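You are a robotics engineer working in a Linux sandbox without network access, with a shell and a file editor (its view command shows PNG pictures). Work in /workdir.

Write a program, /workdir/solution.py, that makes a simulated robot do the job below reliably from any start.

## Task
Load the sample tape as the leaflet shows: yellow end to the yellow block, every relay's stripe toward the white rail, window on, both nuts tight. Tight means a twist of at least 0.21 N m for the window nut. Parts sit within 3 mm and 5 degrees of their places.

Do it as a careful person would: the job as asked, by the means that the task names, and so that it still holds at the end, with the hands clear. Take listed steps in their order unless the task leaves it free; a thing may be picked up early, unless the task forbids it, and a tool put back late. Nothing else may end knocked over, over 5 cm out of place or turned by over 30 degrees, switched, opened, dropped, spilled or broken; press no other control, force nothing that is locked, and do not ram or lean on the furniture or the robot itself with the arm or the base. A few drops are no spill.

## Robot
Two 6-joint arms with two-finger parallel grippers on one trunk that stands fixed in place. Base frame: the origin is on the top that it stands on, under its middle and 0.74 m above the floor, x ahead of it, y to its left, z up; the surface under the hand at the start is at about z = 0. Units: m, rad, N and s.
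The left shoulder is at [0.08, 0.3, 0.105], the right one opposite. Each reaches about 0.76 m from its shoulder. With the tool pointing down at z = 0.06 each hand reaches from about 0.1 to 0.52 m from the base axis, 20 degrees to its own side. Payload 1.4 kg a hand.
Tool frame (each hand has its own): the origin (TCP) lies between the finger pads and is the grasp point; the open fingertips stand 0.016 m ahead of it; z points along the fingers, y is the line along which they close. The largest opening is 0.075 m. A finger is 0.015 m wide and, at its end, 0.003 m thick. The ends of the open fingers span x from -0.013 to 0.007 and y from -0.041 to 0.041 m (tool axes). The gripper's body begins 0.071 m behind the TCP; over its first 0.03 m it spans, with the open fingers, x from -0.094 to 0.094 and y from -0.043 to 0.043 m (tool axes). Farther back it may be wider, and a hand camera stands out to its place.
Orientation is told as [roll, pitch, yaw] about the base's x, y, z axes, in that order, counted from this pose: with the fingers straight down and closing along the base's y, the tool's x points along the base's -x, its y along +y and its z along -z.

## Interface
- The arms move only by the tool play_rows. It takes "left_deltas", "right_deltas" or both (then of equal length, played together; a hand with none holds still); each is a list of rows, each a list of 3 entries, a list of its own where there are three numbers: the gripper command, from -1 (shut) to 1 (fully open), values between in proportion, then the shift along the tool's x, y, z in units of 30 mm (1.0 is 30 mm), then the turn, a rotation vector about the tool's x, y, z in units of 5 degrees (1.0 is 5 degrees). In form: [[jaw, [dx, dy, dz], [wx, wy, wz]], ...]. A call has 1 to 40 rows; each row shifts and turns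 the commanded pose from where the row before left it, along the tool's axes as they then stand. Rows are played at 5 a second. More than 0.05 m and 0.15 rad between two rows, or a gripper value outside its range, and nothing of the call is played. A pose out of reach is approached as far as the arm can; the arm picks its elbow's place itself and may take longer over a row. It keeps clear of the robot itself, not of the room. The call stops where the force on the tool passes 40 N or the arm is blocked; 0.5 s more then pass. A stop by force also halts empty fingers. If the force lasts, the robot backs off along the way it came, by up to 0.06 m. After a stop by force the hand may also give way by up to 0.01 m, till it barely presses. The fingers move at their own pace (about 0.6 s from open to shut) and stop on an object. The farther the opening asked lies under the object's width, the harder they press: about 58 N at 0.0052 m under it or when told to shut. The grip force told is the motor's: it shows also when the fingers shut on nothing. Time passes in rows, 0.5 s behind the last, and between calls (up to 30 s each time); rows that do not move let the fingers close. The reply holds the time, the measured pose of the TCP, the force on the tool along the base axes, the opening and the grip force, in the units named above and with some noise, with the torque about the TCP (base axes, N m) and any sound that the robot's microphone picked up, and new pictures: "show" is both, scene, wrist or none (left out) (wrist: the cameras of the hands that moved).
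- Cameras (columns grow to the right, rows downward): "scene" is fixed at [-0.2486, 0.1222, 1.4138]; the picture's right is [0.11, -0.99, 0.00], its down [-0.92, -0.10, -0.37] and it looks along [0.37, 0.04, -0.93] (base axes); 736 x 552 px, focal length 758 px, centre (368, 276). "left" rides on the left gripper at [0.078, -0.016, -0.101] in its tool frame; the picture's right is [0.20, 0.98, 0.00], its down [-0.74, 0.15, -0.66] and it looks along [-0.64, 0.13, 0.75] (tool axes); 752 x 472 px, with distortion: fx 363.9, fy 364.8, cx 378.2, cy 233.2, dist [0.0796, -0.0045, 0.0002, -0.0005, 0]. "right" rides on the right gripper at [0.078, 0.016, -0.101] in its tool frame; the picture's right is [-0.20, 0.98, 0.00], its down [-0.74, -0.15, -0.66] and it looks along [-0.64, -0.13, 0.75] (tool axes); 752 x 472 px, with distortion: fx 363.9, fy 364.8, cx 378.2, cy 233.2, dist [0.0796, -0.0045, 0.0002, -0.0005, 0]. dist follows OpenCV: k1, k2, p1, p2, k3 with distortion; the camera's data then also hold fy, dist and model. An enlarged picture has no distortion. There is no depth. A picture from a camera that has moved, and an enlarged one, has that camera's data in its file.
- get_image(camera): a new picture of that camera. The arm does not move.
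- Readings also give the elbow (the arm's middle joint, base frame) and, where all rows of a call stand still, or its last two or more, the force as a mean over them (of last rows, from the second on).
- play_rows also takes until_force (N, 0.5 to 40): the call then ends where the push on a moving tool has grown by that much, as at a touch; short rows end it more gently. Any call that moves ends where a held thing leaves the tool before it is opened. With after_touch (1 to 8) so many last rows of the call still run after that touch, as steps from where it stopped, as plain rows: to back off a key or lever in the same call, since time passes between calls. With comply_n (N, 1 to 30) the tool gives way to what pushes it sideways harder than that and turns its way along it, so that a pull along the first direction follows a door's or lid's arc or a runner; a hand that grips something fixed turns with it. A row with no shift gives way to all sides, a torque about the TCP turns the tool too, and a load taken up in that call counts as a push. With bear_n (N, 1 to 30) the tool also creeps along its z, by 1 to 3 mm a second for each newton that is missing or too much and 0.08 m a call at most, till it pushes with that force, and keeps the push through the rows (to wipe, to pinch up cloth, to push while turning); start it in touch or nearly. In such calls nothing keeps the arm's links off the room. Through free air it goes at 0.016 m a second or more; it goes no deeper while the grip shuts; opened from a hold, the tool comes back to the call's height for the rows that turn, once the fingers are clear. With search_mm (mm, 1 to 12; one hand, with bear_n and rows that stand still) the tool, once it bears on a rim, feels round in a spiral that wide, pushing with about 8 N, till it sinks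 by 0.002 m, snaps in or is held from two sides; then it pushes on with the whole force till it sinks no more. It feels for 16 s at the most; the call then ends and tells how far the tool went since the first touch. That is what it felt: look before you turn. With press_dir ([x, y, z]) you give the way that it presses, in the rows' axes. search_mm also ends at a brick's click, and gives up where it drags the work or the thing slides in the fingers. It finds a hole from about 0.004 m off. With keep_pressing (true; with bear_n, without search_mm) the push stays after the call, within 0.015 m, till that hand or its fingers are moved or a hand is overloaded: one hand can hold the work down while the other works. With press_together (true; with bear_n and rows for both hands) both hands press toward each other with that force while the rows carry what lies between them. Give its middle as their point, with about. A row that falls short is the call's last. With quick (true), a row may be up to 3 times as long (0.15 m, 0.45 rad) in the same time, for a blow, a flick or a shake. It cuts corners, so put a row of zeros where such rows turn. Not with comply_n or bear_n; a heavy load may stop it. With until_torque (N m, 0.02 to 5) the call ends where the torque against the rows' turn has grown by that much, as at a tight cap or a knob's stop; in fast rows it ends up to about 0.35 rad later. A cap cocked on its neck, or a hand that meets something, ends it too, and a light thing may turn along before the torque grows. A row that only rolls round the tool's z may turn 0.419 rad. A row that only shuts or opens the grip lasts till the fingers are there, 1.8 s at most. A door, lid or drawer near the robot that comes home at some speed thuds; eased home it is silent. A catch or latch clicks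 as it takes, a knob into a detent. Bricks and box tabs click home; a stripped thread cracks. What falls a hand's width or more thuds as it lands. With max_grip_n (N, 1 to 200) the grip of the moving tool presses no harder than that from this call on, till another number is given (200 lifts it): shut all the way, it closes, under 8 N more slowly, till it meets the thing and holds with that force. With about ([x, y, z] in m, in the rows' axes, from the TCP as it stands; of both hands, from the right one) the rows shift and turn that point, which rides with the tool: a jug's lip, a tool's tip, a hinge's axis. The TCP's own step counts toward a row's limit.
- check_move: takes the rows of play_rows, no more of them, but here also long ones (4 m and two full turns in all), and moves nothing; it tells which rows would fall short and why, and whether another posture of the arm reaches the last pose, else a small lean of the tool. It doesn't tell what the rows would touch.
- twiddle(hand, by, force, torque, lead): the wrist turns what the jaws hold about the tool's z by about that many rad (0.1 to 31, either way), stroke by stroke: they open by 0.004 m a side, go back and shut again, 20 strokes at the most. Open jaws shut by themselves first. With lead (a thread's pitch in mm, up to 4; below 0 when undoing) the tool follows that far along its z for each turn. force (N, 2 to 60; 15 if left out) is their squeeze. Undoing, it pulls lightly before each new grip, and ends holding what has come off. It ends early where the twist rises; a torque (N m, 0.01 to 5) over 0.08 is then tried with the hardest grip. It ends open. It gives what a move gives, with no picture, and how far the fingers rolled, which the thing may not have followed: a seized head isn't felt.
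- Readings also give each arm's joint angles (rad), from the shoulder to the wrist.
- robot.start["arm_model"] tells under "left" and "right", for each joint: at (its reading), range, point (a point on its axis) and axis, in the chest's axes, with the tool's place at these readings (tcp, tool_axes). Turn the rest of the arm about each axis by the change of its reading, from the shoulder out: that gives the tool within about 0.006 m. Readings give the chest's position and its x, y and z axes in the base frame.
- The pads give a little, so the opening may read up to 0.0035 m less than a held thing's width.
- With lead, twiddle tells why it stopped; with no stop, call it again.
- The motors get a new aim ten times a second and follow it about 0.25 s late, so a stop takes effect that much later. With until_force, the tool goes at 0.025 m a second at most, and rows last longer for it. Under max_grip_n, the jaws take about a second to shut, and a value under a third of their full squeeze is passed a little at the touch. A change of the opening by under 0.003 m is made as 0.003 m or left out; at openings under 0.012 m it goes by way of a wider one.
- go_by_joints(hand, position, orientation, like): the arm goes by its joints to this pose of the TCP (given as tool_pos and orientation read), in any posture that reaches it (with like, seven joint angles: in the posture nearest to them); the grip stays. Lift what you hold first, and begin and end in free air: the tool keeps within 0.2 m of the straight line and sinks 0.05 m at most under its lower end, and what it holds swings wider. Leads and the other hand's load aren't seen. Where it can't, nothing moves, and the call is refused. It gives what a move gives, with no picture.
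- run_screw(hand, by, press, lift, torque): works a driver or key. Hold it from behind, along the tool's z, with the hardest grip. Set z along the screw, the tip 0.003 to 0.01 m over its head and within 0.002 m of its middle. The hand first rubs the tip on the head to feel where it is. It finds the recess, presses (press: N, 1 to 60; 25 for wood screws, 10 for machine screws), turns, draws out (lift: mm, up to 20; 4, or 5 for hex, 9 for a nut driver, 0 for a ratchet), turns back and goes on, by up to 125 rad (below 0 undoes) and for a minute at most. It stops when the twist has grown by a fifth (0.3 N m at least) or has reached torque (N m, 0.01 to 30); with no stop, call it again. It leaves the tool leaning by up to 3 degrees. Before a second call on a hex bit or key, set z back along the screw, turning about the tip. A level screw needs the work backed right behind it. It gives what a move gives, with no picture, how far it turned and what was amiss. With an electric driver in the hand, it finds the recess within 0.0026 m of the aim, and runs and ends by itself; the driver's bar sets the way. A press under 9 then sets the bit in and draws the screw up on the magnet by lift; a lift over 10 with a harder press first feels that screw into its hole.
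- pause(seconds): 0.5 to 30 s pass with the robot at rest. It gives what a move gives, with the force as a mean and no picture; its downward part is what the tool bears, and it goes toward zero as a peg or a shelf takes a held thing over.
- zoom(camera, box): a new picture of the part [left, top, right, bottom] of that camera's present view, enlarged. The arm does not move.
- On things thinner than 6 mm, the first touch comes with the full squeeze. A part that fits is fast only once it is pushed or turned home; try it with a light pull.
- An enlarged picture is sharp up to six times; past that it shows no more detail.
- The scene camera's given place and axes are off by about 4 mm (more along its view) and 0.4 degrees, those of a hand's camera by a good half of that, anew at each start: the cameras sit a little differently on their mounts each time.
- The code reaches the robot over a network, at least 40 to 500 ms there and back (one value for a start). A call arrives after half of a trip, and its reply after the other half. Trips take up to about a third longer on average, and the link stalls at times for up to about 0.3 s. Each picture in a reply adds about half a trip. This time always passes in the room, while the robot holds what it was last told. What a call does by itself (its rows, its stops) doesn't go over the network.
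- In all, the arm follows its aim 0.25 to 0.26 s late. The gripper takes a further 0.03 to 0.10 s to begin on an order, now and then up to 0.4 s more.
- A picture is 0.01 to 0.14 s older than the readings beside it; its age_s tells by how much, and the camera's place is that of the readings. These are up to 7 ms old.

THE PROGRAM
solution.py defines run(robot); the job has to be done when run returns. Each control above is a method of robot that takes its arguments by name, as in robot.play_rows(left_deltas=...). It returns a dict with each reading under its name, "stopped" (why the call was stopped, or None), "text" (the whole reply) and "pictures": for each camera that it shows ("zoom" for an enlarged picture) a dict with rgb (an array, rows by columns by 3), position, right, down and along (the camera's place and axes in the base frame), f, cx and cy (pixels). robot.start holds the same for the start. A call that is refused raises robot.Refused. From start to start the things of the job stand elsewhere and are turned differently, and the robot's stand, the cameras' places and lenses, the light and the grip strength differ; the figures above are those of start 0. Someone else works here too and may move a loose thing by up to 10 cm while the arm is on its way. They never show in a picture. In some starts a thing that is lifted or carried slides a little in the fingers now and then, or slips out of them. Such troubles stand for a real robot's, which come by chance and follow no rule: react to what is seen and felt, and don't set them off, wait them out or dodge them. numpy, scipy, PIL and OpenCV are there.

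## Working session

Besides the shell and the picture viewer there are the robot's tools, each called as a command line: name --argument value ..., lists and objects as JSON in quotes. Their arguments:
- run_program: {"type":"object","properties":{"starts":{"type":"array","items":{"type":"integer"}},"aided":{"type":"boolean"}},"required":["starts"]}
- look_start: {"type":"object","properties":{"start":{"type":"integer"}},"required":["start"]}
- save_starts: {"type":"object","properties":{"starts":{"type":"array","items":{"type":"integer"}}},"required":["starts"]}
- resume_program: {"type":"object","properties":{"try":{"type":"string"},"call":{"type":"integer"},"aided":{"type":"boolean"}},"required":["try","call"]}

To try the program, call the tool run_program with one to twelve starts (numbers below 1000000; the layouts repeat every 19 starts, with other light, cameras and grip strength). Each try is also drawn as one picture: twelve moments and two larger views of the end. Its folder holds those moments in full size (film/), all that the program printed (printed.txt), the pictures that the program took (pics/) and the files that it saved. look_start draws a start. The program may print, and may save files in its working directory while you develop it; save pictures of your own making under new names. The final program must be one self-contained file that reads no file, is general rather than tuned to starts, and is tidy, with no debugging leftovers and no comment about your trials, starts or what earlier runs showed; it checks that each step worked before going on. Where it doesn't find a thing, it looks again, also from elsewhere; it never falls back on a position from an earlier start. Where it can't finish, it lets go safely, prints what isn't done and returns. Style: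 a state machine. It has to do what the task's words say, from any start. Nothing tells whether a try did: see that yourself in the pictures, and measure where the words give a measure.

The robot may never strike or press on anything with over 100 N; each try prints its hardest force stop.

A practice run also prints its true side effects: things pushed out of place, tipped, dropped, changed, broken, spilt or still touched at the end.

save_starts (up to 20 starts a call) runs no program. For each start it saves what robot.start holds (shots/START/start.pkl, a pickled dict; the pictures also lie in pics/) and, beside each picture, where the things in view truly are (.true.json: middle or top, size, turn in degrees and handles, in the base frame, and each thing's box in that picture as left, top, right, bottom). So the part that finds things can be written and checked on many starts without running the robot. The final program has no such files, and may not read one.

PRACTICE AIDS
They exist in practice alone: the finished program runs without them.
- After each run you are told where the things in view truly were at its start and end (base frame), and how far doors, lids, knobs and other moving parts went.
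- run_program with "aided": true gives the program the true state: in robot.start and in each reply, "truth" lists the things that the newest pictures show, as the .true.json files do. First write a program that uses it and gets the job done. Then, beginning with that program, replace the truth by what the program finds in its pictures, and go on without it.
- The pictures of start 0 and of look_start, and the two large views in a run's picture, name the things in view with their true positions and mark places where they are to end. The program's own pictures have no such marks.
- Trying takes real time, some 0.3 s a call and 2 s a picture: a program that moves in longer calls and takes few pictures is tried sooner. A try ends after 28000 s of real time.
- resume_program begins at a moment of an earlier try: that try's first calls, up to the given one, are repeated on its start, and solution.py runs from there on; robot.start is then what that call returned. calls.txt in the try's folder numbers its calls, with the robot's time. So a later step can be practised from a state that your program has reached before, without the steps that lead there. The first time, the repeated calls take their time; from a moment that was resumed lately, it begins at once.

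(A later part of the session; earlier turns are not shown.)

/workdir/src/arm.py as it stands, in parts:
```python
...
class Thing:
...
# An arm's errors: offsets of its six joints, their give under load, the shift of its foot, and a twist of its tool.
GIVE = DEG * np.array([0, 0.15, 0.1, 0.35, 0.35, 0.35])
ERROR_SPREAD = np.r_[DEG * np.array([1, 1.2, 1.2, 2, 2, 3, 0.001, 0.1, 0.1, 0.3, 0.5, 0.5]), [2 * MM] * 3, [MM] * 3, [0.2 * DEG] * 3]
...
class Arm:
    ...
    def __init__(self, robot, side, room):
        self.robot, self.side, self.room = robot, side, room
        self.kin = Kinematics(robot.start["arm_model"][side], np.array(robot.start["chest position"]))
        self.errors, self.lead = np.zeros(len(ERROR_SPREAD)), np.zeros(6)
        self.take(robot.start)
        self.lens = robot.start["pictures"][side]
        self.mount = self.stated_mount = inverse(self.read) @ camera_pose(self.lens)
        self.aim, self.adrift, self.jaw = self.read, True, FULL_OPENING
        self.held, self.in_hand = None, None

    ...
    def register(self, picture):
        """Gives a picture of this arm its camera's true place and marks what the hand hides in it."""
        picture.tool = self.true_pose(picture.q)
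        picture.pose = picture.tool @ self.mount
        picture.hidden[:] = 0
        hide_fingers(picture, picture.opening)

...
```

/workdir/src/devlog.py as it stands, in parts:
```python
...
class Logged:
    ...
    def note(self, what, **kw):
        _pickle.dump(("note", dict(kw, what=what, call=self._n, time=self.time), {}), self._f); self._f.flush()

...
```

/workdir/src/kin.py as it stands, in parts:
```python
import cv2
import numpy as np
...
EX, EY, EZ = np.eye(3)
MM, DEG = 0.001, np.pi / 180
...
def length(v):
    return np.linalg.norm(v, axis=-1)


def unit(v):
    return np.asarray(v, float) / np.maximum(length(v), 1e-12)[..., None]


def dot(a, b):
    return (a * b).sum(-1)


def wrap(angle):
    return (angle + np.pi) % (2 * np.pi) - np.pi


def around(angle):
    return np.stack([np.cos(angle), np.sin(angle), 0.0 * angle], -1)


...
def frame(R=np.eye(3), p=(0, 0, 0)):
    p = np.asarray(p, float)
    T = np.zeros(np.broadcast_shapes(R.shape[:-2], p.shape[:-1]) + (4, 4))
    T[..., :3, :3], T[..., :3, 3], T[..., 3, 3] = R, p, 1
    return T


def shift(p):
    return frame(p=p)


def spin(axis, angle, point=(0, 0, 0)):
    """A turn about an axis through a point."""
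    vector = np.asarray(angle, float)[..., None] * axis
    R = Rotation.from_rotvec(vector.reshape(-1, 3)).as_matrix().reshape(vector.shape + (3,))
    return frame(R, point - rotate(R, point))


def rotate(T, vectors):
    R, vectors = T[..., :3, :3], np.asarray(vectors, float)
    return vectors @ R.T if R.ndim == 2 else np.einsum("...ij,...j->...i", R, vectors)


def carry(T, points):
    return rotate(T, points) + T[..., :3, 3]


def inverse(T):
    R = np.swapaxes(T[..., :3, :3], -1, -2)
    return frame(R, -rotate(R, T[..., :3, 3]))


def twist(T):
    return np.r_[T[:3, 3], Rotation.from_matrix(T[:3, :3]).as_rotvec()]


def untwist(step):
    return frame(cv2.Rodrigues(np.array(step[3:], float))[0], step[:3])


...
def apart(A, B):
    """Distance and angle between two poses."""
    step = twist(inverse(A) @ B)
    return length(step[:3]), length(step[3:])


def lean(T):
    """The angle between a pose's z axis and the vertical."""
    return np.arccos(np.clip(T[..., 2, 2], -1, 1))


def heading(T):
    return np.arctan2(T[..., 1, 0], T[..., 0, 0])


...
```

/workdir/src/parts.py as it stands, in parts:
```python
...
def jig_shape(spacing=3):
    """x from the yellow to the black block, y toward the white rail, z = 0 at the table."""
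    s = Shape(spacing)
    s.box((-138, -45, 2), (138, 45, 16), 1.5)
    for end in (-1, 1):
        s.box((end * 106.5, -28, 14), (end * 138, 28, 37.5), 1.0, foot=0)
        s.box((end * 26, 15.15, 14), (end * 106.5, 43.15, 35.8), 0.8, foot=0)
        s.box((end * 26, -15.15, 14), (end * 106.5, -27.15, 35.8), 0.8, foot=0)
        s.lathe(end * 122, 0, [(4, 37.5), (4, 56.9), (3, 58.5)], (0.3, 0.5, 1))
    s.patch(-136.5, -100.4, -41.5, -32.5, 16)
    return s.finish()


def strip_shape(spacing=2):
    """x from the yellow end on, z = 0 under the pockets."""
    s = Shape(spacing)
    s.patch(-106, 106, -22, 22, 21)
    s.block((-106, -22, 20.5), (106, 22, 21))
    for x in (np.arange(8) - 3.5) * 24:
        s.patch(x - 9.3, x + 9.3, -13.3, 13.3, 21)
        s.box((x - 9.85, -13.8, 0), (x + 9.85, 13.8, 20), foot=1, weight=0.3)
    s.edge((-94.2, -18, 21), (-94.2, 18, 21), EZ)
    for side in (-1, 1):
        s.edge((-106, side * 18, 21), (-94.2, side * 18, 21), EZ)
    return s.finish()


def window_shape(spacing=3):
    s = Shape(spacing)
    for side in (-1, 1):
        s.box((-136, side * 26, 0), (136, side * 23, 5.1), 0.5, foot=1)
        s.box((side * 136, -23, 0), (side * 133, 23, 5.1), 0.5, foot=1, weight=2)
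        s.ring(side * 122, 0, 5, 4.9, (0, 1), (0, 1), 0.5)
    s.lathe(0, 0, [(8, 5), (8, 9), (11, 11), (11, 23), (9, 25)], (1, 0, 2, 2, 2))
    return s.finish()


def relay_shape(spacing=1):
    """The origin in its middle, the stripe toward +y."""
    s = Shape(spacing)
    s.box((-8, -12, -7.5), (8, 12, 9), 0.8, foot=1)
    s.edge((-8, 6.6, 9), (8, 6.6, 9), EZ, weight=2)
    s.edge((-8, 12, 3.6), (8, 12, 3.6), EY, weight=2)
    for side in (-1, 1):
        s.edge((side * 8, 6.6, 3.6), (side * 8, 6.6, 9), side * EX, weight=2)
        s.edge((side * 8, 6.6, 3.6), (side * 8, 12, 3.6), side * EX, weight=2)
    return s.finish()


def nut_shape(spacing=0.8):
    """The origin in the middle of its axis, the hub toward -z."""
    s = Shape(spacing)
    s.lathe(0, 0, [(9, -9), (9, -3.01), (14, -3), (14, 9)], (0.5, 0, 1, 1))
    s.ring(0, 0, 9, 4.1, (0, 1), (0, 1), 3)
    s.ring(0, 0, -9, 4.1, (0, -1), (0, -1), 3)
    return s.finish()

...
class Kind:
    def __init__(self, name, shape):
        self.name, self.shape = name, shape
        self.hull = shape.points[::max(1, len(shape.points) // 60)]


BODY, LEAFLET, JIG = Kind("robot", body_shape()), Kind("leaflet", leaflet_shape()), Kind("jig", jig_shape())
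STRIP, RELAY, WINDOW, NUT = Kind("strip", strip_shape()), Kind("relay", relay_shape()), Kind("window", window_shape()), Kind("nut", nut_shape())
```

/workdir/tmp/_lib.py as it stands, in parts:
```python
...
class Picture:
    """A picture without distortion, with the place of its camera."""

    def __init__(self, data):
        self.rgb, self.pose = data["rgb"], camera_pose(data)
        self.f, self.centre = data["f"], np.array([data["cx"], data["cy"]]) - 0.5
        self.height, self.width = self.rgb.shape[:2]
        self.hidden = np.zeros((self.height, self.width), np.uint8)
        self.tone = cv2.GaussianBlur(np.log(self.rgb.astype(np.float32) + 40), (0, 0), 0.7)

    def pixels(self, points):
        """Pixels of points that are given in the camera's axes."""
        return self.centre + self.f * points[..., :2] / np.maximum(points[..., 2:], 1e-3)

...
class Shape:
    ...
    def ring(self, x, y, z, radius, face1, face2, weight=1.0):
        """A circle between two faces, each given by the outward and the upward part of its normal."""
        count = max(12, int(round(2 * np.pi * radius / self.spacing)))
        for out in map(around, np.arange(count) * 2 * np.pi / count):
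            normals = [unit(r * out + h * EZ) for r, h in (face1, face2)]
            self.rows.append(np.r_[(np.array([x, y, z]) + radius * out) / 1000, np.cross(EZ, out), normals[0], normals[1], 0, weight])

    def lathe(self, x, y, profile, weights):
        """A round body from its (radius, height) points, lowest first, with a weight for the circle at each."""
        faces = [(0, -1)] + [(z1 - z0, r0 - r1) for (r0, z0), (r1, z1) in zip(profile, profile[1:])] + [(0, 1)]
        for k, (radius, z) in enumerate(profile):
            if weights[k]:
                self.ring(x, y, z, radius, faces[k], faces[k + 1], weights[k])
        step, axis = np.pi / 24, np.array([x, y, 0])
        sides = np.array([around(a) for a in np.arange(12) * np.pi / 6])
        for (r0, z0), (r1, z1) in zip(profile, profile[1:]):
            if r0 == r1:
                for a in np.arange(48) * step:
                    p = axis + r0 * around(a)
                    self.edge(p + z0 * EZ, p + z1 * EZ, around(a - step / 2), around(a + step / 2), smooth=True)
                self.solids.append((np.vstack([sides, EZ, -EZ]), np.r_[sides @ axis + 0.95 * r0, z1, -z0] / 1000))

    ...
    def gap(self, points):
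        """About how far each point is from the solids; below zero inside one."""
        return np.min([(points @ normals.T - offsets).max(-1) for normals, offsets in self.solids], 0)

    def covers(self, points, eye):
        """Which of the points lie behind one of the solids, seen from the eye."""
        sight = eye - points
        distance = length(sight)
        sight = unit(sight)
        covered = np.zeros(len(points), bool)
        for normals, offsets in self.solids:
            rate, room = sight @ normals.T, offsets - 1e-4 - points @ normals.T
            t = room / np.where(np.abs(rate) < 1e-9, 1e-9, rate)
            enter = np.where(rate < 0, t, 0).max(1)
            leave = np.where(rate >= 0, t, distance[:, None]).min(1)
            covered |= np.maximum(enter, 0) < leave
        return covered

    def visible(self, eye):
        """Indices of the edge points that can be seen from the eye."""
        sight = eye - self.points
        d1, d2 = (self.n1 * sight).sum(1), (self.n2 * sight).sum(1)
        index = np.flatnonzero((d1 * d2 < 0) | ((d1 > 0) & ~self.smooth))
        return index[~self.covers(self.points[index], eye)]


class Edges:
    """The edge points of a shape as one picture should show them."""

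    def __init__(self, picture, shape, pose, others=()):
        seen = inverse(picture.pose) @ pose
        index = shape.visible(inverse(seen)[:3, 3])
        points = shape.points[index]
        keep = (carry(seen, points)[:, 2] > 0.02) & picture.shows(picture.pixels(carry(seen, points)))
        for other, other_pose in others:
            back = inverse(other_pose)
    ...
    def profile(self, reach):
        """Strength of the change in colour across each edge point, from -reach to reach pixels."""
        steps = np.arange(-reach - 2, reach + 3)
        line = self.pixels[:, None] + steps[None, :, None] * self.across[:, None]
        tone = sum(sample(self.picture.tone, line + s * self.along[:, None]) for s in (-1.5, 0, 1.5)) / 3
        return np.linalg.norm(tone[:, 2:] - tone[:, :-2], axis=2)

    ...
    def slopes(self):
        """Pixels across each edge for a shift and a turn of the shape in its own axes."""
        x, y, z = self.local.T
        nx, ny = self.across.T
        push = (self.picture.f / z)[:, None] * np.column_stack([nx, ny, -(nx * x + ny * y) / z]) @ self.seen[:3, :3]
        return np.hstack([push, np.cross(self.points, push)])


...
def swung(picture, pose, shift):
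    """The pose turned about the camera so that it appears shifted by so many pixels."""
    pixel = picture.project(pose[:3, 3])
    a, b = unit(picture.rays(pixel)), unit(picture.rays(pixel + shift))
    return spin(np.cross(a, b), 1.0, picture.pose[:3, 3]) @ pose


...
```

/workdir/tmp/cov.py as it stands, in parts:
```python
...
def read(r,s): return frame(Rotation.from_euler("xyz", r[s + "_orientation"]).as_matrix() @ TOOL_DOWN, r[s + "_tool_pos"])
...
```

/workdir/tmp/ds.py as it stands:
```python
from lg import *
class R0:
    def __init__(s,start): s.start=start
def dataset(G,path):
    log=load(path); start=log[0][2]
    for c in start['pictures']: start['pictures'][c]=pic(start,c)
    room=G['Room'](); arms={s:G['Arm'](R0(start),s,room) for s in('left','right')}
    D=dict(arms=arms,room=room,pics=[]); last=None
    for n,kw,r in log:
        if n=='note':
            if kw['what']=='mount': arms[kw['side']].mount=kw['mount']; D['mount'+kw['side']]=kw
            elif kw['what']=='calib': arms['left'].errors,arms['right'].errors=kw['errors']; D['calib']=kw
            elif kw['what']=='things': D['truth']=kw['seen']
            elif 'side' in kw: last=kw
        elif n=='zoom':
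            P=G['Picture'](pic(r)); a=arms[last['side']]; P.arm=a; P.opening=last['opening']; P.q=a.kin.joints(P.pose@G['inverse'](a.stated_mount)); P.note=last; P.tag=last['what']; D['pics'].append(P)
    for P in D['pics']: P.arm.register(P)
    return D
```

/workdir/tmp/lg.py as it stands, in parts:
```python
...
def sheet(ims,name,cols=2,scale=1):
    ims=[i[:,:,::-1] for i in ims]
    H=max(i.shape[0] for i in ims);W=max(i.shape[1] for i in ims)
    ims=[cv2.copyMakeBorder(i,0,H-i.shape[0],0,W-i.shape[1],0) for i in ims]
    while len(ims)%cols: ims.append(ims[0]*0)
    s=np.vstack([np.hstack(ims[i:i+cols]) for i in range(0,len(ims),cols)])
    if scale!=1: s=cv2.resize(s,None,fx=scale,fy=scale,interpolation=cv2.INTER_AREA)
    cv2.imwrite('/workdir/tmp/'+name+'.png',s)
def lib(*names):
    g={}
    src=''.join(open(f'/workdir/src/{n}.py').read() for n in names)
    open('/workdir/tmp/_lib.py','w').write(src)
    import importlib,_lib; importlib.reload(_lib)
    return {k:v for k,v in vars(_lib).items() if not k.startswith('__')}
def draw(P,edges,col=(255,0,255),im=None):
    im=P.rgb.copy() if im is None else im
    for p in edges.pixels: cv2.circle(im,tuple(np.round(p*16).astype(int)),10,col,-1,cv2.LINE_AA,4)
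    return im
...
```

View /workdir/tmp/a.png

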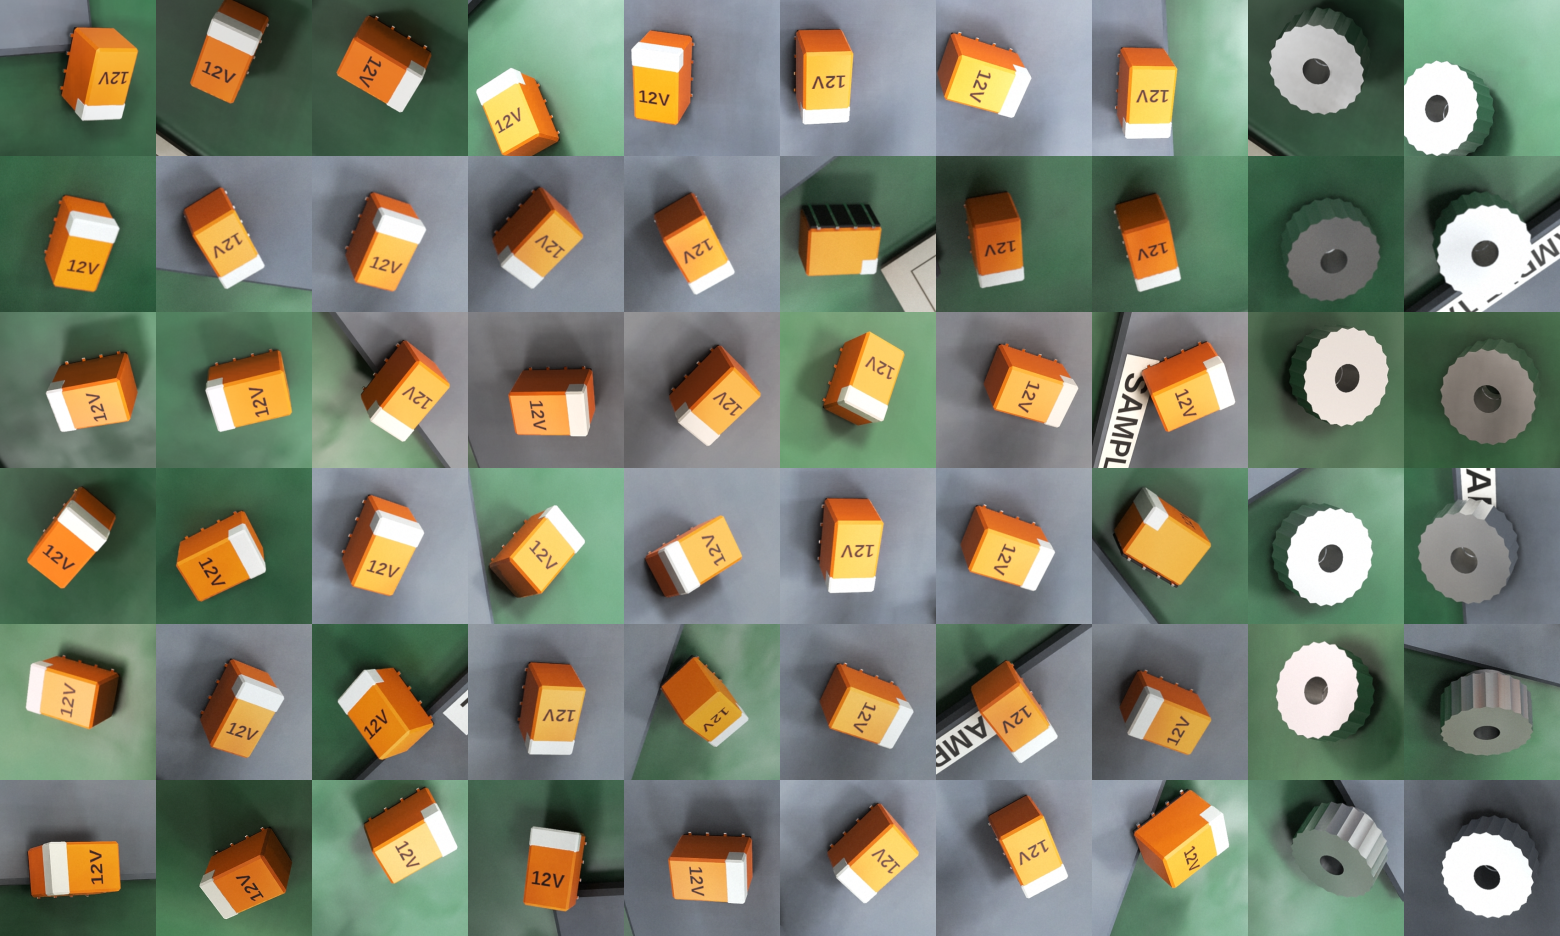

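```bash
cd /workdir && cat > src/vis.py <<'E'


# ---------------------------------------------------------------- pictures and the shapes in them

WARM, PALE, DARK, BLUE = range(4)


def ramp(value, low, high):
    return np.clip((value - low) / (high - low), 0, 1)


def camera_pose(data):
    axes = np.column_stack([data["right"], data["down"], data["along"]])
    return frame(Rotation.from_matrix(axes).as_matrix(), data["position"])


def sample(image, pixels):
    pixels = np.asarray(pixels, np.float32)
    flat = pixels.reshape(len(pixels), -1, 2)
    values = cv2.remap(image, flat[..., 0], flat[..., 1], cv2.INTER_LINEAR, borderMode=cv2.BORDER_REPLICATE)
    return values.reshape(pixels.shape[:-1] + image.shape[2:])


def directions(tone):
    """For each of eight directions, how much of an edge lies across it at or next to each pixel."""
    gx, gy = cv2.Sobel(tone, -1, 1, 0) / 4, cv2.Sobel(tone, -1, 0, 1) / 4
    xx, xy, yy = dot(gx, gx), dot(gx, gy), dot(gy, gy)
    strength, angle = (xx + yy) / (xx + yy + 0.15 ** 2), 0.5 * np.arctan2(2 * xy, xx - yy)
    layers = (cv2.dilate(strength * np.cos(angle - k * np.pi / 8) ** 8, np.ones((3, 3), np.uint8)) for k in range(8))
    return np.array([cv2.GaussianBlur(layer, (0, 0), 0.8) for layer in layers], np.float32)


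def direction_index(across):
    return np.round(np.arctan2(across[..., 1], across[..., 0]) * 8 / np.pi).astype(int) % 8


class Picture:
    """A picture without distortion, with the place of its camera."""

    def __init__(self, data):
        self.rgb, self.pose = data["rgb"], camera_pose(data)
        self.f, self.centre = data["f"], np.array([data["cx"], data["cy"]]) - 0.5
        self.height, self.width = self.rgb.shape[:2]
        self.hidden = np.zeros((self.height, self.width), np.uint8)
        self.tone = cv2.GaussianBlur(np.log(self.rgb.astype(np.float32) + 40), (0, 0), 0.7)
        self.layers = {}

    @cached_property
    def colours(self):
        """How orange or yellow, how white, how black and how blue each pixel is."""
        r, g, b = cv2.split(cv2.GaussianBlur(self.rgb.astype(np.float32), (0, 0), 0.7))
        least, most = np.minimum(np.minimum(r, g), b), np.maximum(np.maximum(r, g), b)
        return cv2.merge([ramp((r - b) / (r + 15), 0.27, 0.42) * ramp((r + 5) / (g + 5), 0.88, 0.98),
                          ramp(least, 90, 210) * ramp(least / (most + 1), 0.7, 0.85),
                          ramp(most, 90, 40), ramp((b - r) / (b + 15), 0.25, 0.45) * ramp((b + 5) / (g + 5), 1.05, 1.25)])

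    @property
    def eye(self):
        return self.pose[:3, 3]

    def scale(self, point):
        """Pixels to a millimetre at a point."""
        return MM * self.f / length(point - self.eye)

    def pixels(self, points):
        """Pixels of points that are given in the camera's axes."""
        return self.centre + self.f * points[..., :2] / np.maximum(points[..., 2:], 1e-3)

    def project(self, points):
        return self.pixels(carry(inverse(self.pose), points))

    def rays(self, pixels):
        xy = (np.asarray(pixels, float) - self.centre) / self.f
        return rotate(self.pose, np.concatenate([xy, np.ones_like(xy[..., :1])], -1))

    def at_height(self, pixels, z):
        rays = self.rays(pixels)
        return self.eye + rays * (z - self.eye[2]) / np.minimum(rays[..., 2:], -1e-3)

    def shows(self, pixels, border=3):
        u, v = np.moveaxis(np.round(pixels).astype(int), -1, 0)
        inside = (u >= border) & (v >= border) & (u < self.width - border) & (v < self.height - border)
        return inside & (self.hidden[np.clip(v, 0, self.height - 1), np.clip(u, 0, self.width - 1)] == 0)

    def sees(self, points, others=()):
        """Which of the points are in view and not behind one of the other things."""
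        seen = self.shows(self.project(points)) & (dot(points - self.eye, self.pose[:3, 2]) > 0.02)
        for other in others:
            back = inverse(other.pose)
            seen &= ~other.shape.covers(carry(back, points), carry(back, self.eye))
        return seen

    def swung(self, pose, step):
        """The pose turned about the camera so that it appears shifted by so many pixels."""
        pixel = self.project(pose[:3, 3])
        return spin(np.cross(unit(self.rays(pixel)), unit(self.rays(pixel + step))), 1.0, self.eye) @ pose


class Shape:
    """A part's edges (points with the two faces that meet there), coloured spots and convex solids, drawn up in mm."""

    def __init__(self, spacing):
        self.spacing, self.rows, self.paints, self.solids = spacing, [], [], []

    def edge(self, a, b, n1, n2=None, weight=1.0, smooth=False):
        a, b = np.asarray(a, float), np.asarray(b, float)
        count = max(1, int(round(length(b - a) / self.spacing)))
        for s in (np.arange(count) + 0.5) / count:
            self.rows.append(np.r_[MM * (a + s * (b - a)), unit(b - a), n1, n1 if n2 is None else n2, smooth, weight])

    def outline(self, corners, normal, weight=1.0):
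        for a, b in zip(corners, corners[1:] + corners[:1]):
            self.edge(a, b, normal, weight=weight)

    def patch(self, x0, x1, y0, y1, z, weight=1.0):
        self.outline([(x0, y0, z), (x1, y0, z), (x1, y1, z), (x0, y1, z)], EZ, weight)

    def paint(self, low, high, normal, colour, present=1, spacing=None):
        """A flat field, between two corners, that has a colour or lacks it."""
        size = np.subtract(high, low)
        counts = np.maximum(np.round(np.abs(size) / (spacing or 2 * self.spacing)), 1).astype(int)
        area = np.prod(np.abs(size[size != 0])) / counts.prod()
        for cell in np.ndindex(*counts):
            self.paints.append(np.r_[MM * (low + size * (np.array(cell) + 0.5) / counts), normal, colour, present, area])

    def block(self, low, high):
        self.solids.append((np.vstack([np.eye(3), -np.eye(3)]), MM * np.r_[np.maximum(low, high), -np.minimum(low, high)]))

    def box(self, low, high, bevel=0.0, foot=0.3, weight=1.0):
        low, high = np.minimum(low, high), np.maximum(low, high)
        ends = {-1: low + bevel, 1: high - bevel}
        self.block(low + bevel / 2, high - bevel / 2)
        for k in range(3):
            i, j = (k + 1) % 3, (k + 2) % 3
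            for si, sj in ((-1, -1), (-1, 1), (1, -1), (1, 1)):
                a = np.zeros(3)
                a[i], a[j] = ends[si][i], ends[sj][j]
                b = a.copy()
                a[k], b[k] = ends[-1][k], ends[1][k]
                n1, n2 = si * np.eye(3)[i], sj * np.eye(3)[j]
                share = weight * (foot if (n1 + n2)[2] < 0 else 1.0)
                if share and bevel:
                    for n in (n1, n2):
                        self.edge(a + bevel * n, b + bevel * n, n, unit(n1 + n2), share)
                elif share:
                    self.edge(a, b, n1, n2, share)

    def ring(self, x, y, z, radius, face1, face2, weight=1.0):
        """A circle between two faces, each given by the outward and the upward part of its normal."""
        count = max(12, int(round(2 * np.pi * radius / self.spacing)))
        for out in around(np.arange(count) * 2 * np.pi / count):
            normals = [unit(r * out + h * EZ) for r, h in (face1, face2)]
            self.rows.append(np.r_[MM * (np.array([x, y, z]) + radius * out), np.cross(EZ, out), normals[0], normals[1], 0, weight])

    def lathe(self, x, y, profile, weights):
        """A round body from its (radius, height) points, lowest first, with a weight for the circle at each."""
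        faces = [(0, -1)] + [(z1 - z0, r0 - r1) for (r0, z0), (r1, z1) in zip(profile, profile[1:])] + [(0, 1)]
        for k, (radius, z) in enumerate(profile):
            if weights[k]:
                self.ring(x, y, z, radius, faces[k], faces[k + 1], weights[k])
        step, axis, sides = np.pi / 24, np.array([x, y, 0]), around(np.arange(12) * np.pi / 6)
        for (r0, z0), (r1, z1) in zip(profile, profile[1:]):
            if r0 == r1:
                for a in np.arange(48) * step:
                    p = axis + r0 * around(a)
                    self.edge(p + z0 * EZ, p + z1 * EZ, around(a - step / 2), around(a + step / 2), smooth=True)
                self.solids.append((np.vstack([sides, EZ, -EZ]), MM * np.r_[sides @ axis + 0.95 * r0, z1, -z0]))

    def finish(self):
        rows, paints = np.array(self.rows), np.array(self.paints).reshape(-1, 9)
        self.points, self.tangents, self.n1, self.n2 = (rows[:, i:i + 3] for i in (0, 3, 6, 9))
        self.smooth, self.weight = rows[:, 12] > 0, rows[:, 13]
        self.spots, self.spot_normals = paints[:, :3], paints[:, 3:6]
        self.colour, self.present, self.area = paints[:, 6].astype(int), paints[:, 7], paints[:, 8]
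        self.low, self.high = self.points.min(0), self.points.max(0)
        return self

    def gap(self, points):
        """About how far each point is from the solids; below zero inside one."""
        return np.min([(points @ normals.T - offsets).max(-1) for normals, offsets in self.solids], 0)

    def covers(self, points, eye):
        """Which of the points lie behind one of the solids, seen from the eye."""
        sight, distance = unit(eye - points), length(eye - points)
        covered = np.zeros(len(points), bool)
        for normals, offsets in self.solids:
            rate, room = sight @ normals.T, offsets - 1e-4 - points @ normals.T
            t = room / np.where(np.abs(rate) < 1e-9, 1e-9, rate)
            covered |= np.maximum(np.where(rate < 0, t, 0).max(1), 0) < np.where(rate >= 0, t, distance[:, None]).min(1)
        return covered

    def visible(self, eye):
        """Indices of the edge points that can be seen from the eye."""
        d1, d2 = dot(self.n1, eye - self.points), dot(self.n2, eye - self.points)
        index = np.flatnonzero((d1 * d2 < 0) | ((d1 > 0) & ~self.smooth))
        return index[~self.covers(self.points[index], eye)]

    def colouring(self, picture, pose, others=()):
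        """For each colour of the shape that is in view, how well the picture bears it out, from 0 to 1."""
        if not len(self.spots):
            return {}
        eye, spots = carry(inverse(pose), picture.eye), carry(pose, self.spots)
        weight = self.area * np.maximum(dot(self.spot_normals, unit(eye - self.spots)) - 0.1, 0) * picture.sees(spots, others)
        found = sample(picture.colours, picture.project(spots))[np.arange(len(spots)), self.colour]
        agree = weight * (1 - np.abs(found - self.present))
        fields = {key: (self.colour == key[0]) & (self.present == key[1]) for key in set(zip(self.colour, self.present))}
        return {key: agree[field].sum() / weight[field].sum() for key, field in fields.items() if weight[field].sum() > 8}


class Edges:
    """The edge points of a shape as one picture should show them."""

    def __init__(self, picture, shape, pose, others=()):
        self.picture, self.seen = picture, inverse(picture.pose) @ pose
        index = shape.visible(inverse(self.seen)[:3, 3])
        self.index = index[picture.sees(carry(pose, shape.points[index]), others)]
        self.points, self.weight = shape.points[self.index], shape.weight[self.index]
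        self.local = carry(self.seen, self.points)
        self.pixels = picture.pixels(self.local)
        self.along = unit(picture.pixels(carry(self.seen, self.points + 1e-4 * shape.tangents[self.index])) - self.pixels)
        self.across = self.along[:, ::-1] * [-1, 1]

    def match(self, reach):
        """For each point, the offset to the likeliest edge within reach pixels and the trust in it."""
        line = self.pixels[:, None] + np.arange(-reach - 2, reach + 3)[None, :, None] * self.across[:, None]
        tone = sum(sample(self.picture.tone, line + s * self.along[:, None]) for s in (-1.5, 0, 1.5)) / 3
        strength = length(tone[:, 2:] - tone[:, :-2])
        left, mid, right = strength[:, :-2], strength[:, 1:-1], strength[:, 2:]
        steps = np.arange(-reach, reach + 1)
        trust = np.where((mid >= left) & (mid > right), mid ** 2 / (mid ** 2 + 0.1 ** 2), 0)
        best = np.argmax(trust * mid ** 0.4 * np.exp(-0.5 * (steps / (0.6 * reach)) ** 2), 1)
        left, mid, right, trust = (a[np.arange(len(best)), best] for a in (left, mid, right, trust))
        return steps[best] + np.clip(0.5 * (right - left) / np.maximum(2 * mid - left - right, 1e-6), -0.5, 0.5), trust

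    def slopes(self):
        """Pixels across each edge for a shift and a turn of the shape in its own axes."""
        (x, y, z), (nx, ny) = self.local.T, self.across.T
        push = (self.picture.f / z)[:, None] * np.column_stack([nx, ny, -(nx * x + ny * y) / z]) @ self.seen[:3, :3]
        return np.hstack([push, np.cross(self.points, push)])

    def slide(self, reach, shrink):
        """The shift, within reach pixels, that lays the points best on the picture's edges, and how well they lie."""
        picture, n = self.picture, int(reach / shrink) + 1
        if len(self.index) < 10:
            return np.zeros(2), 0.0
        if shrink not in picture.layers:
            picture.layers[shrink] = directions(cv2.resize(picture.tone, None, fx=1 / shrink, fy=1 / shrink, interpolation=cv2.INTER_AREA))
        layers = np.pad(picture.layers[shrink], ((0, 0), (n, n + 1), (n, n + 1)), constant_values=0.15)
        total = np.zeros((2 * n + 1, 2 * n + 1), np.float32)
        for k, (u, v), weight in zip(direction_index(self.across), ((self.pixels + 0.5) / shrink).astype(int), self.weight):
            total += weight * layers[k, v:v + 2 * n + 1, u:u + 2 * n + 1]
        v, u = np.unravel_index(np.argmax(total), total.shape)
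        return shrink * np.array([u - n, v - n], float), total[v, u] / self.weight.sum()


class Fit:
    """The pose near a guess in which a shape's edges lie best on the edges in the pictures; its score goes from 0 to 1."""

    def __init__(self, pictures, shape, guess, reaches=(10, 7, 5, 4, 3, 2), slack=(0.02,) * 3 + (0.3,) * 3, others=()):
        pose, prior = guess, np.diag(1 / np.square(slack))
        self.pose, self.score, self.count, self.information = guess, 0.0, 0, prior
        for reach in reaches:
            views = [edges for edges in (Edges(picture, shape, pose, others) for picture in pictures) if len(edges.index) > 3]
            if not views:
                return
            offset, trust = map(np.concatenate, zip(*(edges.match(reach) for edges in views)))
            slopes, weight = np.vstack([edges.slopes() for edges in views]), np.concatenate([edges.weight for edges in views])
            drift, step, width = twist(inverse(guess) @ pose), np.zeros(6), 0.35 * reach
            for _ in range(4):
                w = weight * trust / (1 + ((offset - slopes @ step) / width) ** 2) ** 2 / (4 * width ** 2 + 2)
                information = slopes.T @ (slopes * w[:, None]) + prior
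                step = np.linalg.solve(information, slopes.T @ (w * offset) - prior @ drift)
            pose = pose @ untwist(step)
        self.pose, self.count, self.information = pose, len(offset), information
        self.score = float(weight @ (trust * np.exp(-0.5 * ((offset - slopes @ step) / (0.6 * reaches[-1])) ** 2)) / weight.sum())
E
sed -i 's/^import cv2$/from functools import cached_property\n\nimport cv2/' src/kin.py
python - <<'E'
s=open('/workdir/src/parts.py').read()
s=s.replace('''    s.patch(-136.5, -100.4, -41.5, -32.5, 16)
''','''        s.paint((end * 30, 18, 35.8), (end * 103, 40, 35.8), EZ, PALE, spacing=12)
        s.paint((end * 109, -25, 37.5), (end * 135, 25, 37.5), EZ, WARM, end < 0, 7)
    s.patch(-136.5, -100.4, -41.5, -32.5, 16)
''')
s=s.replace('''        s.edge((-106, side * 18, 21), (-94.2, side * 18, 21), EZ)
''','''        s.edge((-106, side * 18, 21), (-94.2, side * 18, 21), EZ)
        s.paint((side * 96, -16, 21), (side * 104, 16, 21), EZ, WARM, side < 0)
''')
s=s.replace('''        s.ring(side * 122, 0, 5, 4.9, (0, 1), (0, 1), 0.5)
''','''        s.ring(side * 122, 0, 5, 4.9, (0, 1), (0, 1), 0.5)
        s.paint((-134, side * 24, 5.1), (134, side * 25, 5.1), EZ, BLUE, spacing=12)
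''')
s=s.replace('''        s.edge((side * 8, 6.6, 3.6), (side * 8, 12, 3.6), side * EX, weight=2)
''','''        s.edge((side * 8, 6.6, 3.6), (side * 8, 12, 3.6), side * EX, weight=2)
        s.paint((side * 8, -12, -7.5), (side * 8, 12, 3.6), side * EX, WARM, spacing=3.5)
        s.paint((side * 8, -12, 3.6), (side * 8, 6.6, 9), side * EX, WARM, spacing=3)
    s.paint((-8, -12, 9), (8, 6.6, 9), EZ, WARM, spacing=3)
    s.paint((-8, -12, -7.5), (8, -12, 9), -EY, WARM, spacing=3.3)
    s.paint((-8, 12, -7.5), (8, 12, 3.6), EY, WARM, spacing=3.3)
    s.paint((-8, -12, -8), (8, 12, -8), -EZ, DARK, spacing=4)
    for low, high, normal in (((-8, 6.6, 9), (8, 12, 9), EZ), ((-8, 12, 3.6), (8, 12, 9), EY),
                              ((8, 6.6, 3.6), (8, 12, 9), EX), ((-8, 6.6, 3.6), (-8, 12, 9), -EX)):
        s.paint(low, high, normal, PALE, spacing=2.7)
''')
open('/workdir/src/parts.py','w').write(s)
E
cat > src/rec.py <<'E'


# ---------------------------------------------------------------- recognising a part at close range

def tilts(angles, ways):
    """Rotations that lean the vertical by each of the angles in so many ways."""
    return np.concatenate([np.eye(4)[None]] + [spin(around(np.arange(ways) * 2 * np.pi / ways), np.full(ways, a * DEG)) for a in angles])


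FACES = np.array([np.eye(4), spin(EY, np.pi / 2), spin(EY, -np.pi / 2), spin(EX, np.pi / 2), spin(EX, -np.pi / 2), spin(EX, np.pi)])


def warm_blobs(picture):
    """Middles and areas, in pixels, of the orange or yellow patches in a picture."""
    mask = ((picture.colours[..., WARM] > 0.5) & (picture.hidden == 0)).astype(np.uint8)
    _, _, stats, middles = cv2.connectedComponentsWithStats(mask)
    return middles[1:], stats[1:, cv2.CC_STAT_AREA]


def relay_guesses(picture, place):
    """Poses of a relay that explain the orange patch nearest to a place, and the white beside it."""
    middles, areas = warm_blobs(picture)
    areas = areas / picture.scale(place) ** 2
    likely = np.flatnonzero((areas > 120) & (areas < 1400))
    if not len(likely):
        return []
    nearest = likely[np.argmin(length(middles[likely] - picture.project(place)))]
    place, shape = picture.at_height(middles[nearest], place[2]), RELAY.shape
    poses = shift(place) @ (tilts((17, 34), 8)[:, None, None] @ spin(EZ, np.arange(24) * 15 * DEG)[:, None] @ FACES).reshape(-1, 4, 4)
    pixels = picture.project(carry(poses[:, None], shape.spots))
    sight = unit(picture.eye - place)
    weight = shape.area * np.maximum(rotate(poses[:, None], shape.spot_normals) @ sight, 0) / dot(sight, -picture.pose[:3, 2]) ** 3
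    warm = weight * (shape.colour == WARM)
    steps = middles[nearest] - (warm[..., None] * pixels).sum(1) / np.maximum(warm.sum(1), 1)[:, None]
    colours = sample(picture.colours, pixels + steps[:, None])
    shared = dot(warm, colours[..., WARM])
    rest = weight - warm
    borne = dot(rest, colours[:, np.arange(len(shape.spots)), shape.colour] - colours[..., WARM] - 0.3)
    scores = (shared + 0.5 * borne) / (warm.sum(1) + areas[nearest] - shared)
    guesses = []
    for k in np.argsort(-scores)[:150]:
        if len(guesses) < 8 and all(apart(poses[k], guess)[1] > 25 * DEG for guess in guesses):
            guesses.append(picture.swung(poses[k], steps[k]))
    return guesses


def nut_guesses(picture, place):
    """Poses of a nut near a place whose outlines lie best on the picture's edges."""
    scale = picture.scale(place)
    poses = shift(place) @ np.concatenate([tilts((17, 34, 51, 90), 10), FACES[5:]])
    found = [Edges(picture, NUT.shape, pose).slide(22 * scale, max(2, int(round(scale)))) for pose in poses]
    order = np.argsort([-score for _, score in found])
    return [picture.swung(poses[k], found[k][0]) for k in {0, *order[:6]}]


def long_guesses(picture, kind, pose, others):
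    """Poses of a long part near the expected one."""
    scale = picture.scale(pose[:3, 3])
    poses = [pose @ spin(EZ, a * DEG) for a in (0, -3, 3)]
    return [picture.swung(p, Edges(picture, kind.shape, p, others).slide(11 * scale, max(2, int(round(scale))))[0]) for p in poses] + [pose]


def refine(picture, kind, guess, reach, others=(), **options):
    """Fits a part from a guess that is within reach mm. Colours that the picture belies lower the score."""
    scale = picture.scale(guess[:3, 3])
    last = max(2, kind.roughness * scale)
    reaches = np.round(np.geomspace(max(reach * scale, last + 1), last, 4 + int(reach))).astype(int)
    fit = Fit([picture], kind.shape, guess, reaches, others=others, **options)
    fit.colours = kind.shape.colouring(picture, fit.pose, others)
    fit.score *= np.prod([0.4 + 0.6 * ramp(agree, 0, 0.7) for agree in fit.colours.values()])
    return fit


def recognise(picture, thing, others=()):
    """The best fit of a thing that may be turned any way (a small one) or a little off (a long one); None if there is none."""
    kind = thing.kind
    if kind in (RELAY, NUT):
        guesses = (relay_guesses if kind is RELAY else nut_guesses)(picture, thing.place)
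    else:
        guesses = long_guesses(picture, kind, thing.pose, others)
    fits = [refine(picture, kind, guess, 3 if kind in (RELAY, NUT) else 6, others) for guess in guesses]
    return sorted(fits, key=lambda fit: -fit.score + 0.03 * lean(fit.pose))
E
python - <<'E'
s=open('/workdir/src/parts.py').read()
s=s.replace('''    def __init__(self, name, shape):
        self.name, self.shape = name, shape''','''    def __init__(self, name, shape, roughness=0.5):
        self.name, self.shape, self.roughness = name, shape, roughness''').replace('nut_shape())','nut_shape(), 1.1)')
open('/workdir/src/parts.py','w').write(s)
s=open('/workdir/src/arm.py').read()
s=s.replace("[0, 0.15, 0.1, 0.35, 0.35, 0.35]","[0, 0.15, 0.1, 0.35, 0.35, 0.35]")
open('/workdir/src/arm.py','w').write(s)
E
cd tmp && cat >> ds.py <<'E'
def shrink(G,P,k):
    Q=G['Picture'](dict(rgb=cv2.resize(P.rgb,None,fx=k,fy=k,interpolation=cv2.INTER_AREA),f=P.f*k,cx=(P.centre[0]+.5)*k,cy=(P.centre[1]+.5)*k,position=P.pose[:3,3],right=P.pose[:3,0],down=P.pose[:3,1],along=P.pose[:3,2]))
    Q.arm,Q.q,Q.opening,Q.note=P.arm,P.q,P.opening,P.note; P.arm.register(Q); return Q
E
cat > v3.py <<'E'
from ds import *
import time
G=lib('kin','vis','parts','hand','rec','arm'); globals().update(G)
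np.set_printoptions(precision=1,suppress=True,linewidth=170)
ims=[]; K={k.name:k for k in(RELAY,NUT,STRIP,WINDOW)}
for p in sorted(glob.glob('/workdir/runs/010_*')):
    D=dataset(G,p); C=D['calib']['jig']@inverse(D['calib']['J0'])
    for kind in sys.argv[1:]:
      for P in [P for P in D['pics'] if P.tag=='inspect' and P.note['kind']==kind]:
        small=kind in('relay','nut')
        Q=shrink(G,P,.6) if small else P; tr=P.note['truth']; T0=C@P.note['pose']
        if small: T0=shift([T0[0,3],T0[1,3],.013])
        t=time.time(); fits=recognise(Q,Thing(K[kind],T0)); t=time.time()-t; f=fits[0]
        alt=[g.score for g in fits if (apart(g.pose,f.pose)[1] if kind!='nut' else np.arccos(min(1,g.pose[:3,2]@f.pose[:3,2])))>20*DEG]
        cen=carry(inverse(C)@f.pose,[0,0,{'strip':.0105,'window':.0125}.get(kind,0)])
        print(p[-2:],kind,'%.2f alt %.2f'%(f.score,max(alt+[0])),(cen-tr['centre'])*1000,'tilt %.0f/%d'%(lean(f.pose)/DEG,tr['tilt']),'yaw %.0f'%(wrap(heading(inverse(C)@f.pose)-tr['yaw']*DEG)/DEG),np.array(list(f.colours.values())),'%.1fs'%t)
        im=draw(Q,Edges(Q,K[kind].shape,f.pose)); u,v=Q.project(f.pose[:3,3])
        ims.append(cv2.getRectSubPix(im,(156,156),(float(u),float(v))) if small else im)
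sheet(ims,'a',cols=10 if small else 3,scale=1 if small else .68)
E
python v3.py relay nut
```

```text
t0 relay 0.68 alt 0.33 [-0.9 -1.2 -0.6] tilt 32/32 yaw 0 [1.  0.9] 0.3s
t0 relay 0.58 alt 0.54 [10.7  1.8 -6.7] tilt 85/0 yaw 91 [1.] 0.3s
t0 relay 0.74 alt 0.56 [ 0.   1.2 -1.2] tilt 4/0 yaw 0 [1.  0.9] 0.3s
t0 relay 0.61 alt 0.41 [-0.9  1.3 -3.1] tilt 4/0 yaw 1 [1. 1.] 0.3s
t0 relay 0.59 alt 0.33 [-2.5 -2.3 -6.2] tilt 1/0 yaw 1 [1. 1.] 0.3s
t0 relay 0.65 alt 0.50 [ 2.3 -2.3 -6.7] tilt 5/0 yaw -0 [1. 1.] 0.2s
t0 relay 0.64 alt 0.42 [ 0.2  0.3 -2.8] tilt 1/0 yaw 1 [1. 1.] 0.2s
t0 relay 0.68 alt 0.47 [ 2.4 -2.1 -7.4] tilt 3/0 yaw -1 [1. 1.] 0.2s
t0 nut 0.89 alt 0.69 [-4.3  0.6  5.9] tilt 1/0 yaw -120 [] 0.1s
t0 nut 0.94 alt 0.73 [ 1.8 -2.4  4.3] tilt 2/0 yaw 156 [] 0.2s
10 relay 0.61 alt 0.36 [-0.4  0.1 -0.5] tilt 1/0 yaw -0 [1. 1.] 0.3s
10 relay 0.60 alt 0.52 [-1.6  3.3 -0.9] tilt 2/0 yaw -0 [1. 1.] 0.3s
10 relay 0.69 alt 0.38 [ 0.9 -0.6 -3.3] tilt 3/0 yaw -0 [1.  0.9] 0.3s
10 relay 0.72 alt 0.44 [ 0.9  1.7 -4. ] tilt 2/0 yaw -0 [1.  0.8] 0.3s
10 relay 0.71 alt 0.24 [ 2.8  0.5 -4.9] tilt 2/0 yaw 0 [1. 1.] 0.2s
10 relay 0.71 alt 0.52 [-3.8  2.  -2.7] tilt 89/90 yaw 97 [1. 1. 1.] 0.2s
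10 relay 0.65 alt 0.54 [-3.2  1.1 -2. ] tilt 4/0 yaw 2 [1. 1.] 0.2s
10 relay 0.60 alt 0.50 [-4.4  0.  -3. ] tilt 3/0 yaw 1 [1. 1.] 0.2s
10 nut 0.88 alt 0.60 [2.2 2.4 8.7] tilt 2/0 yaw -86 [] 0.2s
10 nut 0.84 alt 0.79 [-4.4  0.6  8.2] tilt 6/6 yaw 149 [] 0.2s
12 relay 0.66 alt 0.39 [-0.2 -1.7 -4.9] tilt 6/0 yaw 3 [1.  0.9] 0.3s
12 relay 0.65 alt 0.66 [-1.8  1.2  3.1] tilt 3/0 yaw -1 [1.  0.9] 0.2s
12 relay 0.76 alt 0.42 [-0.5 -0.8 -3.9] tilt 2/0 yaw 0 [1.  0.9] 0.2s
12 relay 0.79 alt 0.45 [-0.4 -2.5 -3.1] tilt 3/0 yaw 0 [1.  0.9] 0.2s
12 relay 0.76 alt 0.48 [-0.5 -1.9 -2.6] tilt 4/0 yaw -0 [1.  0.8] 0.2s
12 relay 0.70 alt 0.44 [ 1.  -1.8 -7.8] tilt 2/0 yaw 0 [1.  0.8] 0.2s
12 relay 0.66 alt 0.39 [-0.5 -2.2 -1.1] tilt 1/0 yaw 0 [1. 1.] 0.3s
12 relay 0.77 alt 0.59 [-0.  -0.8 -0.6] tilt 4/0 yaw -0 [1. 1.] 0.2s
12 nut 0.91 alt 0.77 [-5.   0.7  3. ] tilt 2/0 yaw 71 [] 0.2s
12 nut 0.86 alt 0.84 [-1.7  1.1  6.2] tilt 2/0 yaw 1 [] 0.2s
15 relay 0.69 alt 0.48 [-2.6 -0.4  1.3] tilt 3/0 yaw 2 [1.  0.8] 0.2s
15 relay 0.67 alt 0.42 [ 0.3 -1.4  0.7] tilt 1/0 yaw -0 [1. 1.] 0.2s
15 relay 0.69 alt 0.36 [ 2.6 -0.1 -2.8] tilt 3/0 yaw 0 [1.  0.9] 0.3s
15 relay 0.64 alt 0.49 [ 2.5  2.2 -4.5] tilt 1/0 yaw -1 [1. 1.] 0.2s
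15 relay 0.67 alt 0.44 [ 0.5 -0.5 -0.6] tilt 3/0 yaw -2 [1.  0.7] 0.2s
15 relay 0.68 alt 0.48 [ 3.3 -0.9 -5.4] tilt 4/0 yaw -1 [1. 1.] 0.2s
15 relay 0.59 alt 0.39 [ 2.  -0.3 -2.6] tilt 3/0 yaw -2 [1. 1.] 0.2s
15 relay 0.61 alt 0.38 [-3.5  1.3  2.3] tilt 90/90 yaw 127 [1.  0.5] 0.2s
15 nut 0.92 alt 0.75 [0.1 4.1 6.5] tilt 1/0 yaw 176 [] 0.1s
15 nut 0.90 alt 0.67 [2.4 2.6 6.3] tilt 2/0 yaw -23 [] 0.1s
t3 relay 0.68 alt 0.42 [ 0.4  2.2 -5.3] tilt 2/0 yaw -1 [1. 1.] 0.2s
t3 relay 0.75 alt 0.41 [-1.7 -1.2 -3.2] tilt 2/0 yaw -0 [1.  0.9] 0.2s
t3 relay 0.72 alt 0.38 [-4.  -1.6 -0.2] tilt 25/26 yaw 1 [1. 1.] 0.2s
t3 relay 0.71 alt 0.47 [-1.1 -3.1 -5.3] tilt 3/0 yaw -1 [1.  0.9] 0.2s
t3 relay 0.63 alt 0.40 [-3.  -0.4 -4.4] tilt 21/25 yaw -1 [1.  0.9] 0.3s
t3 relay 0.65 alt 0.50 [-0.8 -1.1 -4. ] tilt 2/0 yaw 1 [1. 1.] 0.2s
t3 relay 0.66 alt 0.50 [-4.5  0.3  2.8] tilt 2/0 yaw -1 [1. 1.] 0.3s
t3 relay 0.69 alt 0.32 [-0.6 -2.5 -4.8] tilt 2/0 yaw -0 [1.  0.7] 0.3s
t3 nut 0.92 alt 0.71 [-7.1 -0.4  2.2] tilt 0/0 yaw 47 [] 0.2s
t3 nut 0.82 alt 0.49 [-6.   2.6  4.9] tilt 30/31 yaw -103 [] 0.2s
t5 relay 0.66 alt 0.59 [ 0.8 -1.4  3.4] tilt 1/0 yaw -0 [1.  0.9] 0.2s
t5 relay 0.63 alt 0.44 [-0.3 -0.4 -0.6] tilt 2/0 yaw 2 [1.  0.8] 0.2s
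t5 relay 0.80 alt 0.62 [-5.1 -2.4 -6.7] tilt 4/0 yaw -0 [1.  0.9] 0.4s
t5 relay 0.72 alt 0.40 [-4.2 -1.9 -1.7] tilt 24/25 yaw 1 [1. 1.] 0.3s
t5 relay 0.79 alt 0.51 [-3.2 -3.1 -3.2] tilt 4/0 yaw -1 [1.  0.9] 0.2s
t5 relay 0.76 alt 0.52 [-3.3 -2.3 -4.5] tilt 4/0 yaw -1 [1.  0.9] 0.2s
t5 relay 0.67 alt 0.27 [-3.1 -1.5 -4.7] tilt 1/0 yaw 0 [1. 1.] 0.2s
t5 relay 0.77 alt 0.44 [-1.7 -4.3 -5.5] tilt 27/25 yaw -0 [1. 1.] 0.2s
t5 nut 0.74 alt 0.42 [-9.7 -0.9  0.5] tilt 46/47 yaw -168 [] 0.1s
t5 nut 0.92 alt 0.70 [-7.1 -2.3  2.8] tilt 1/0 yaw 42 [] 0.1s
```

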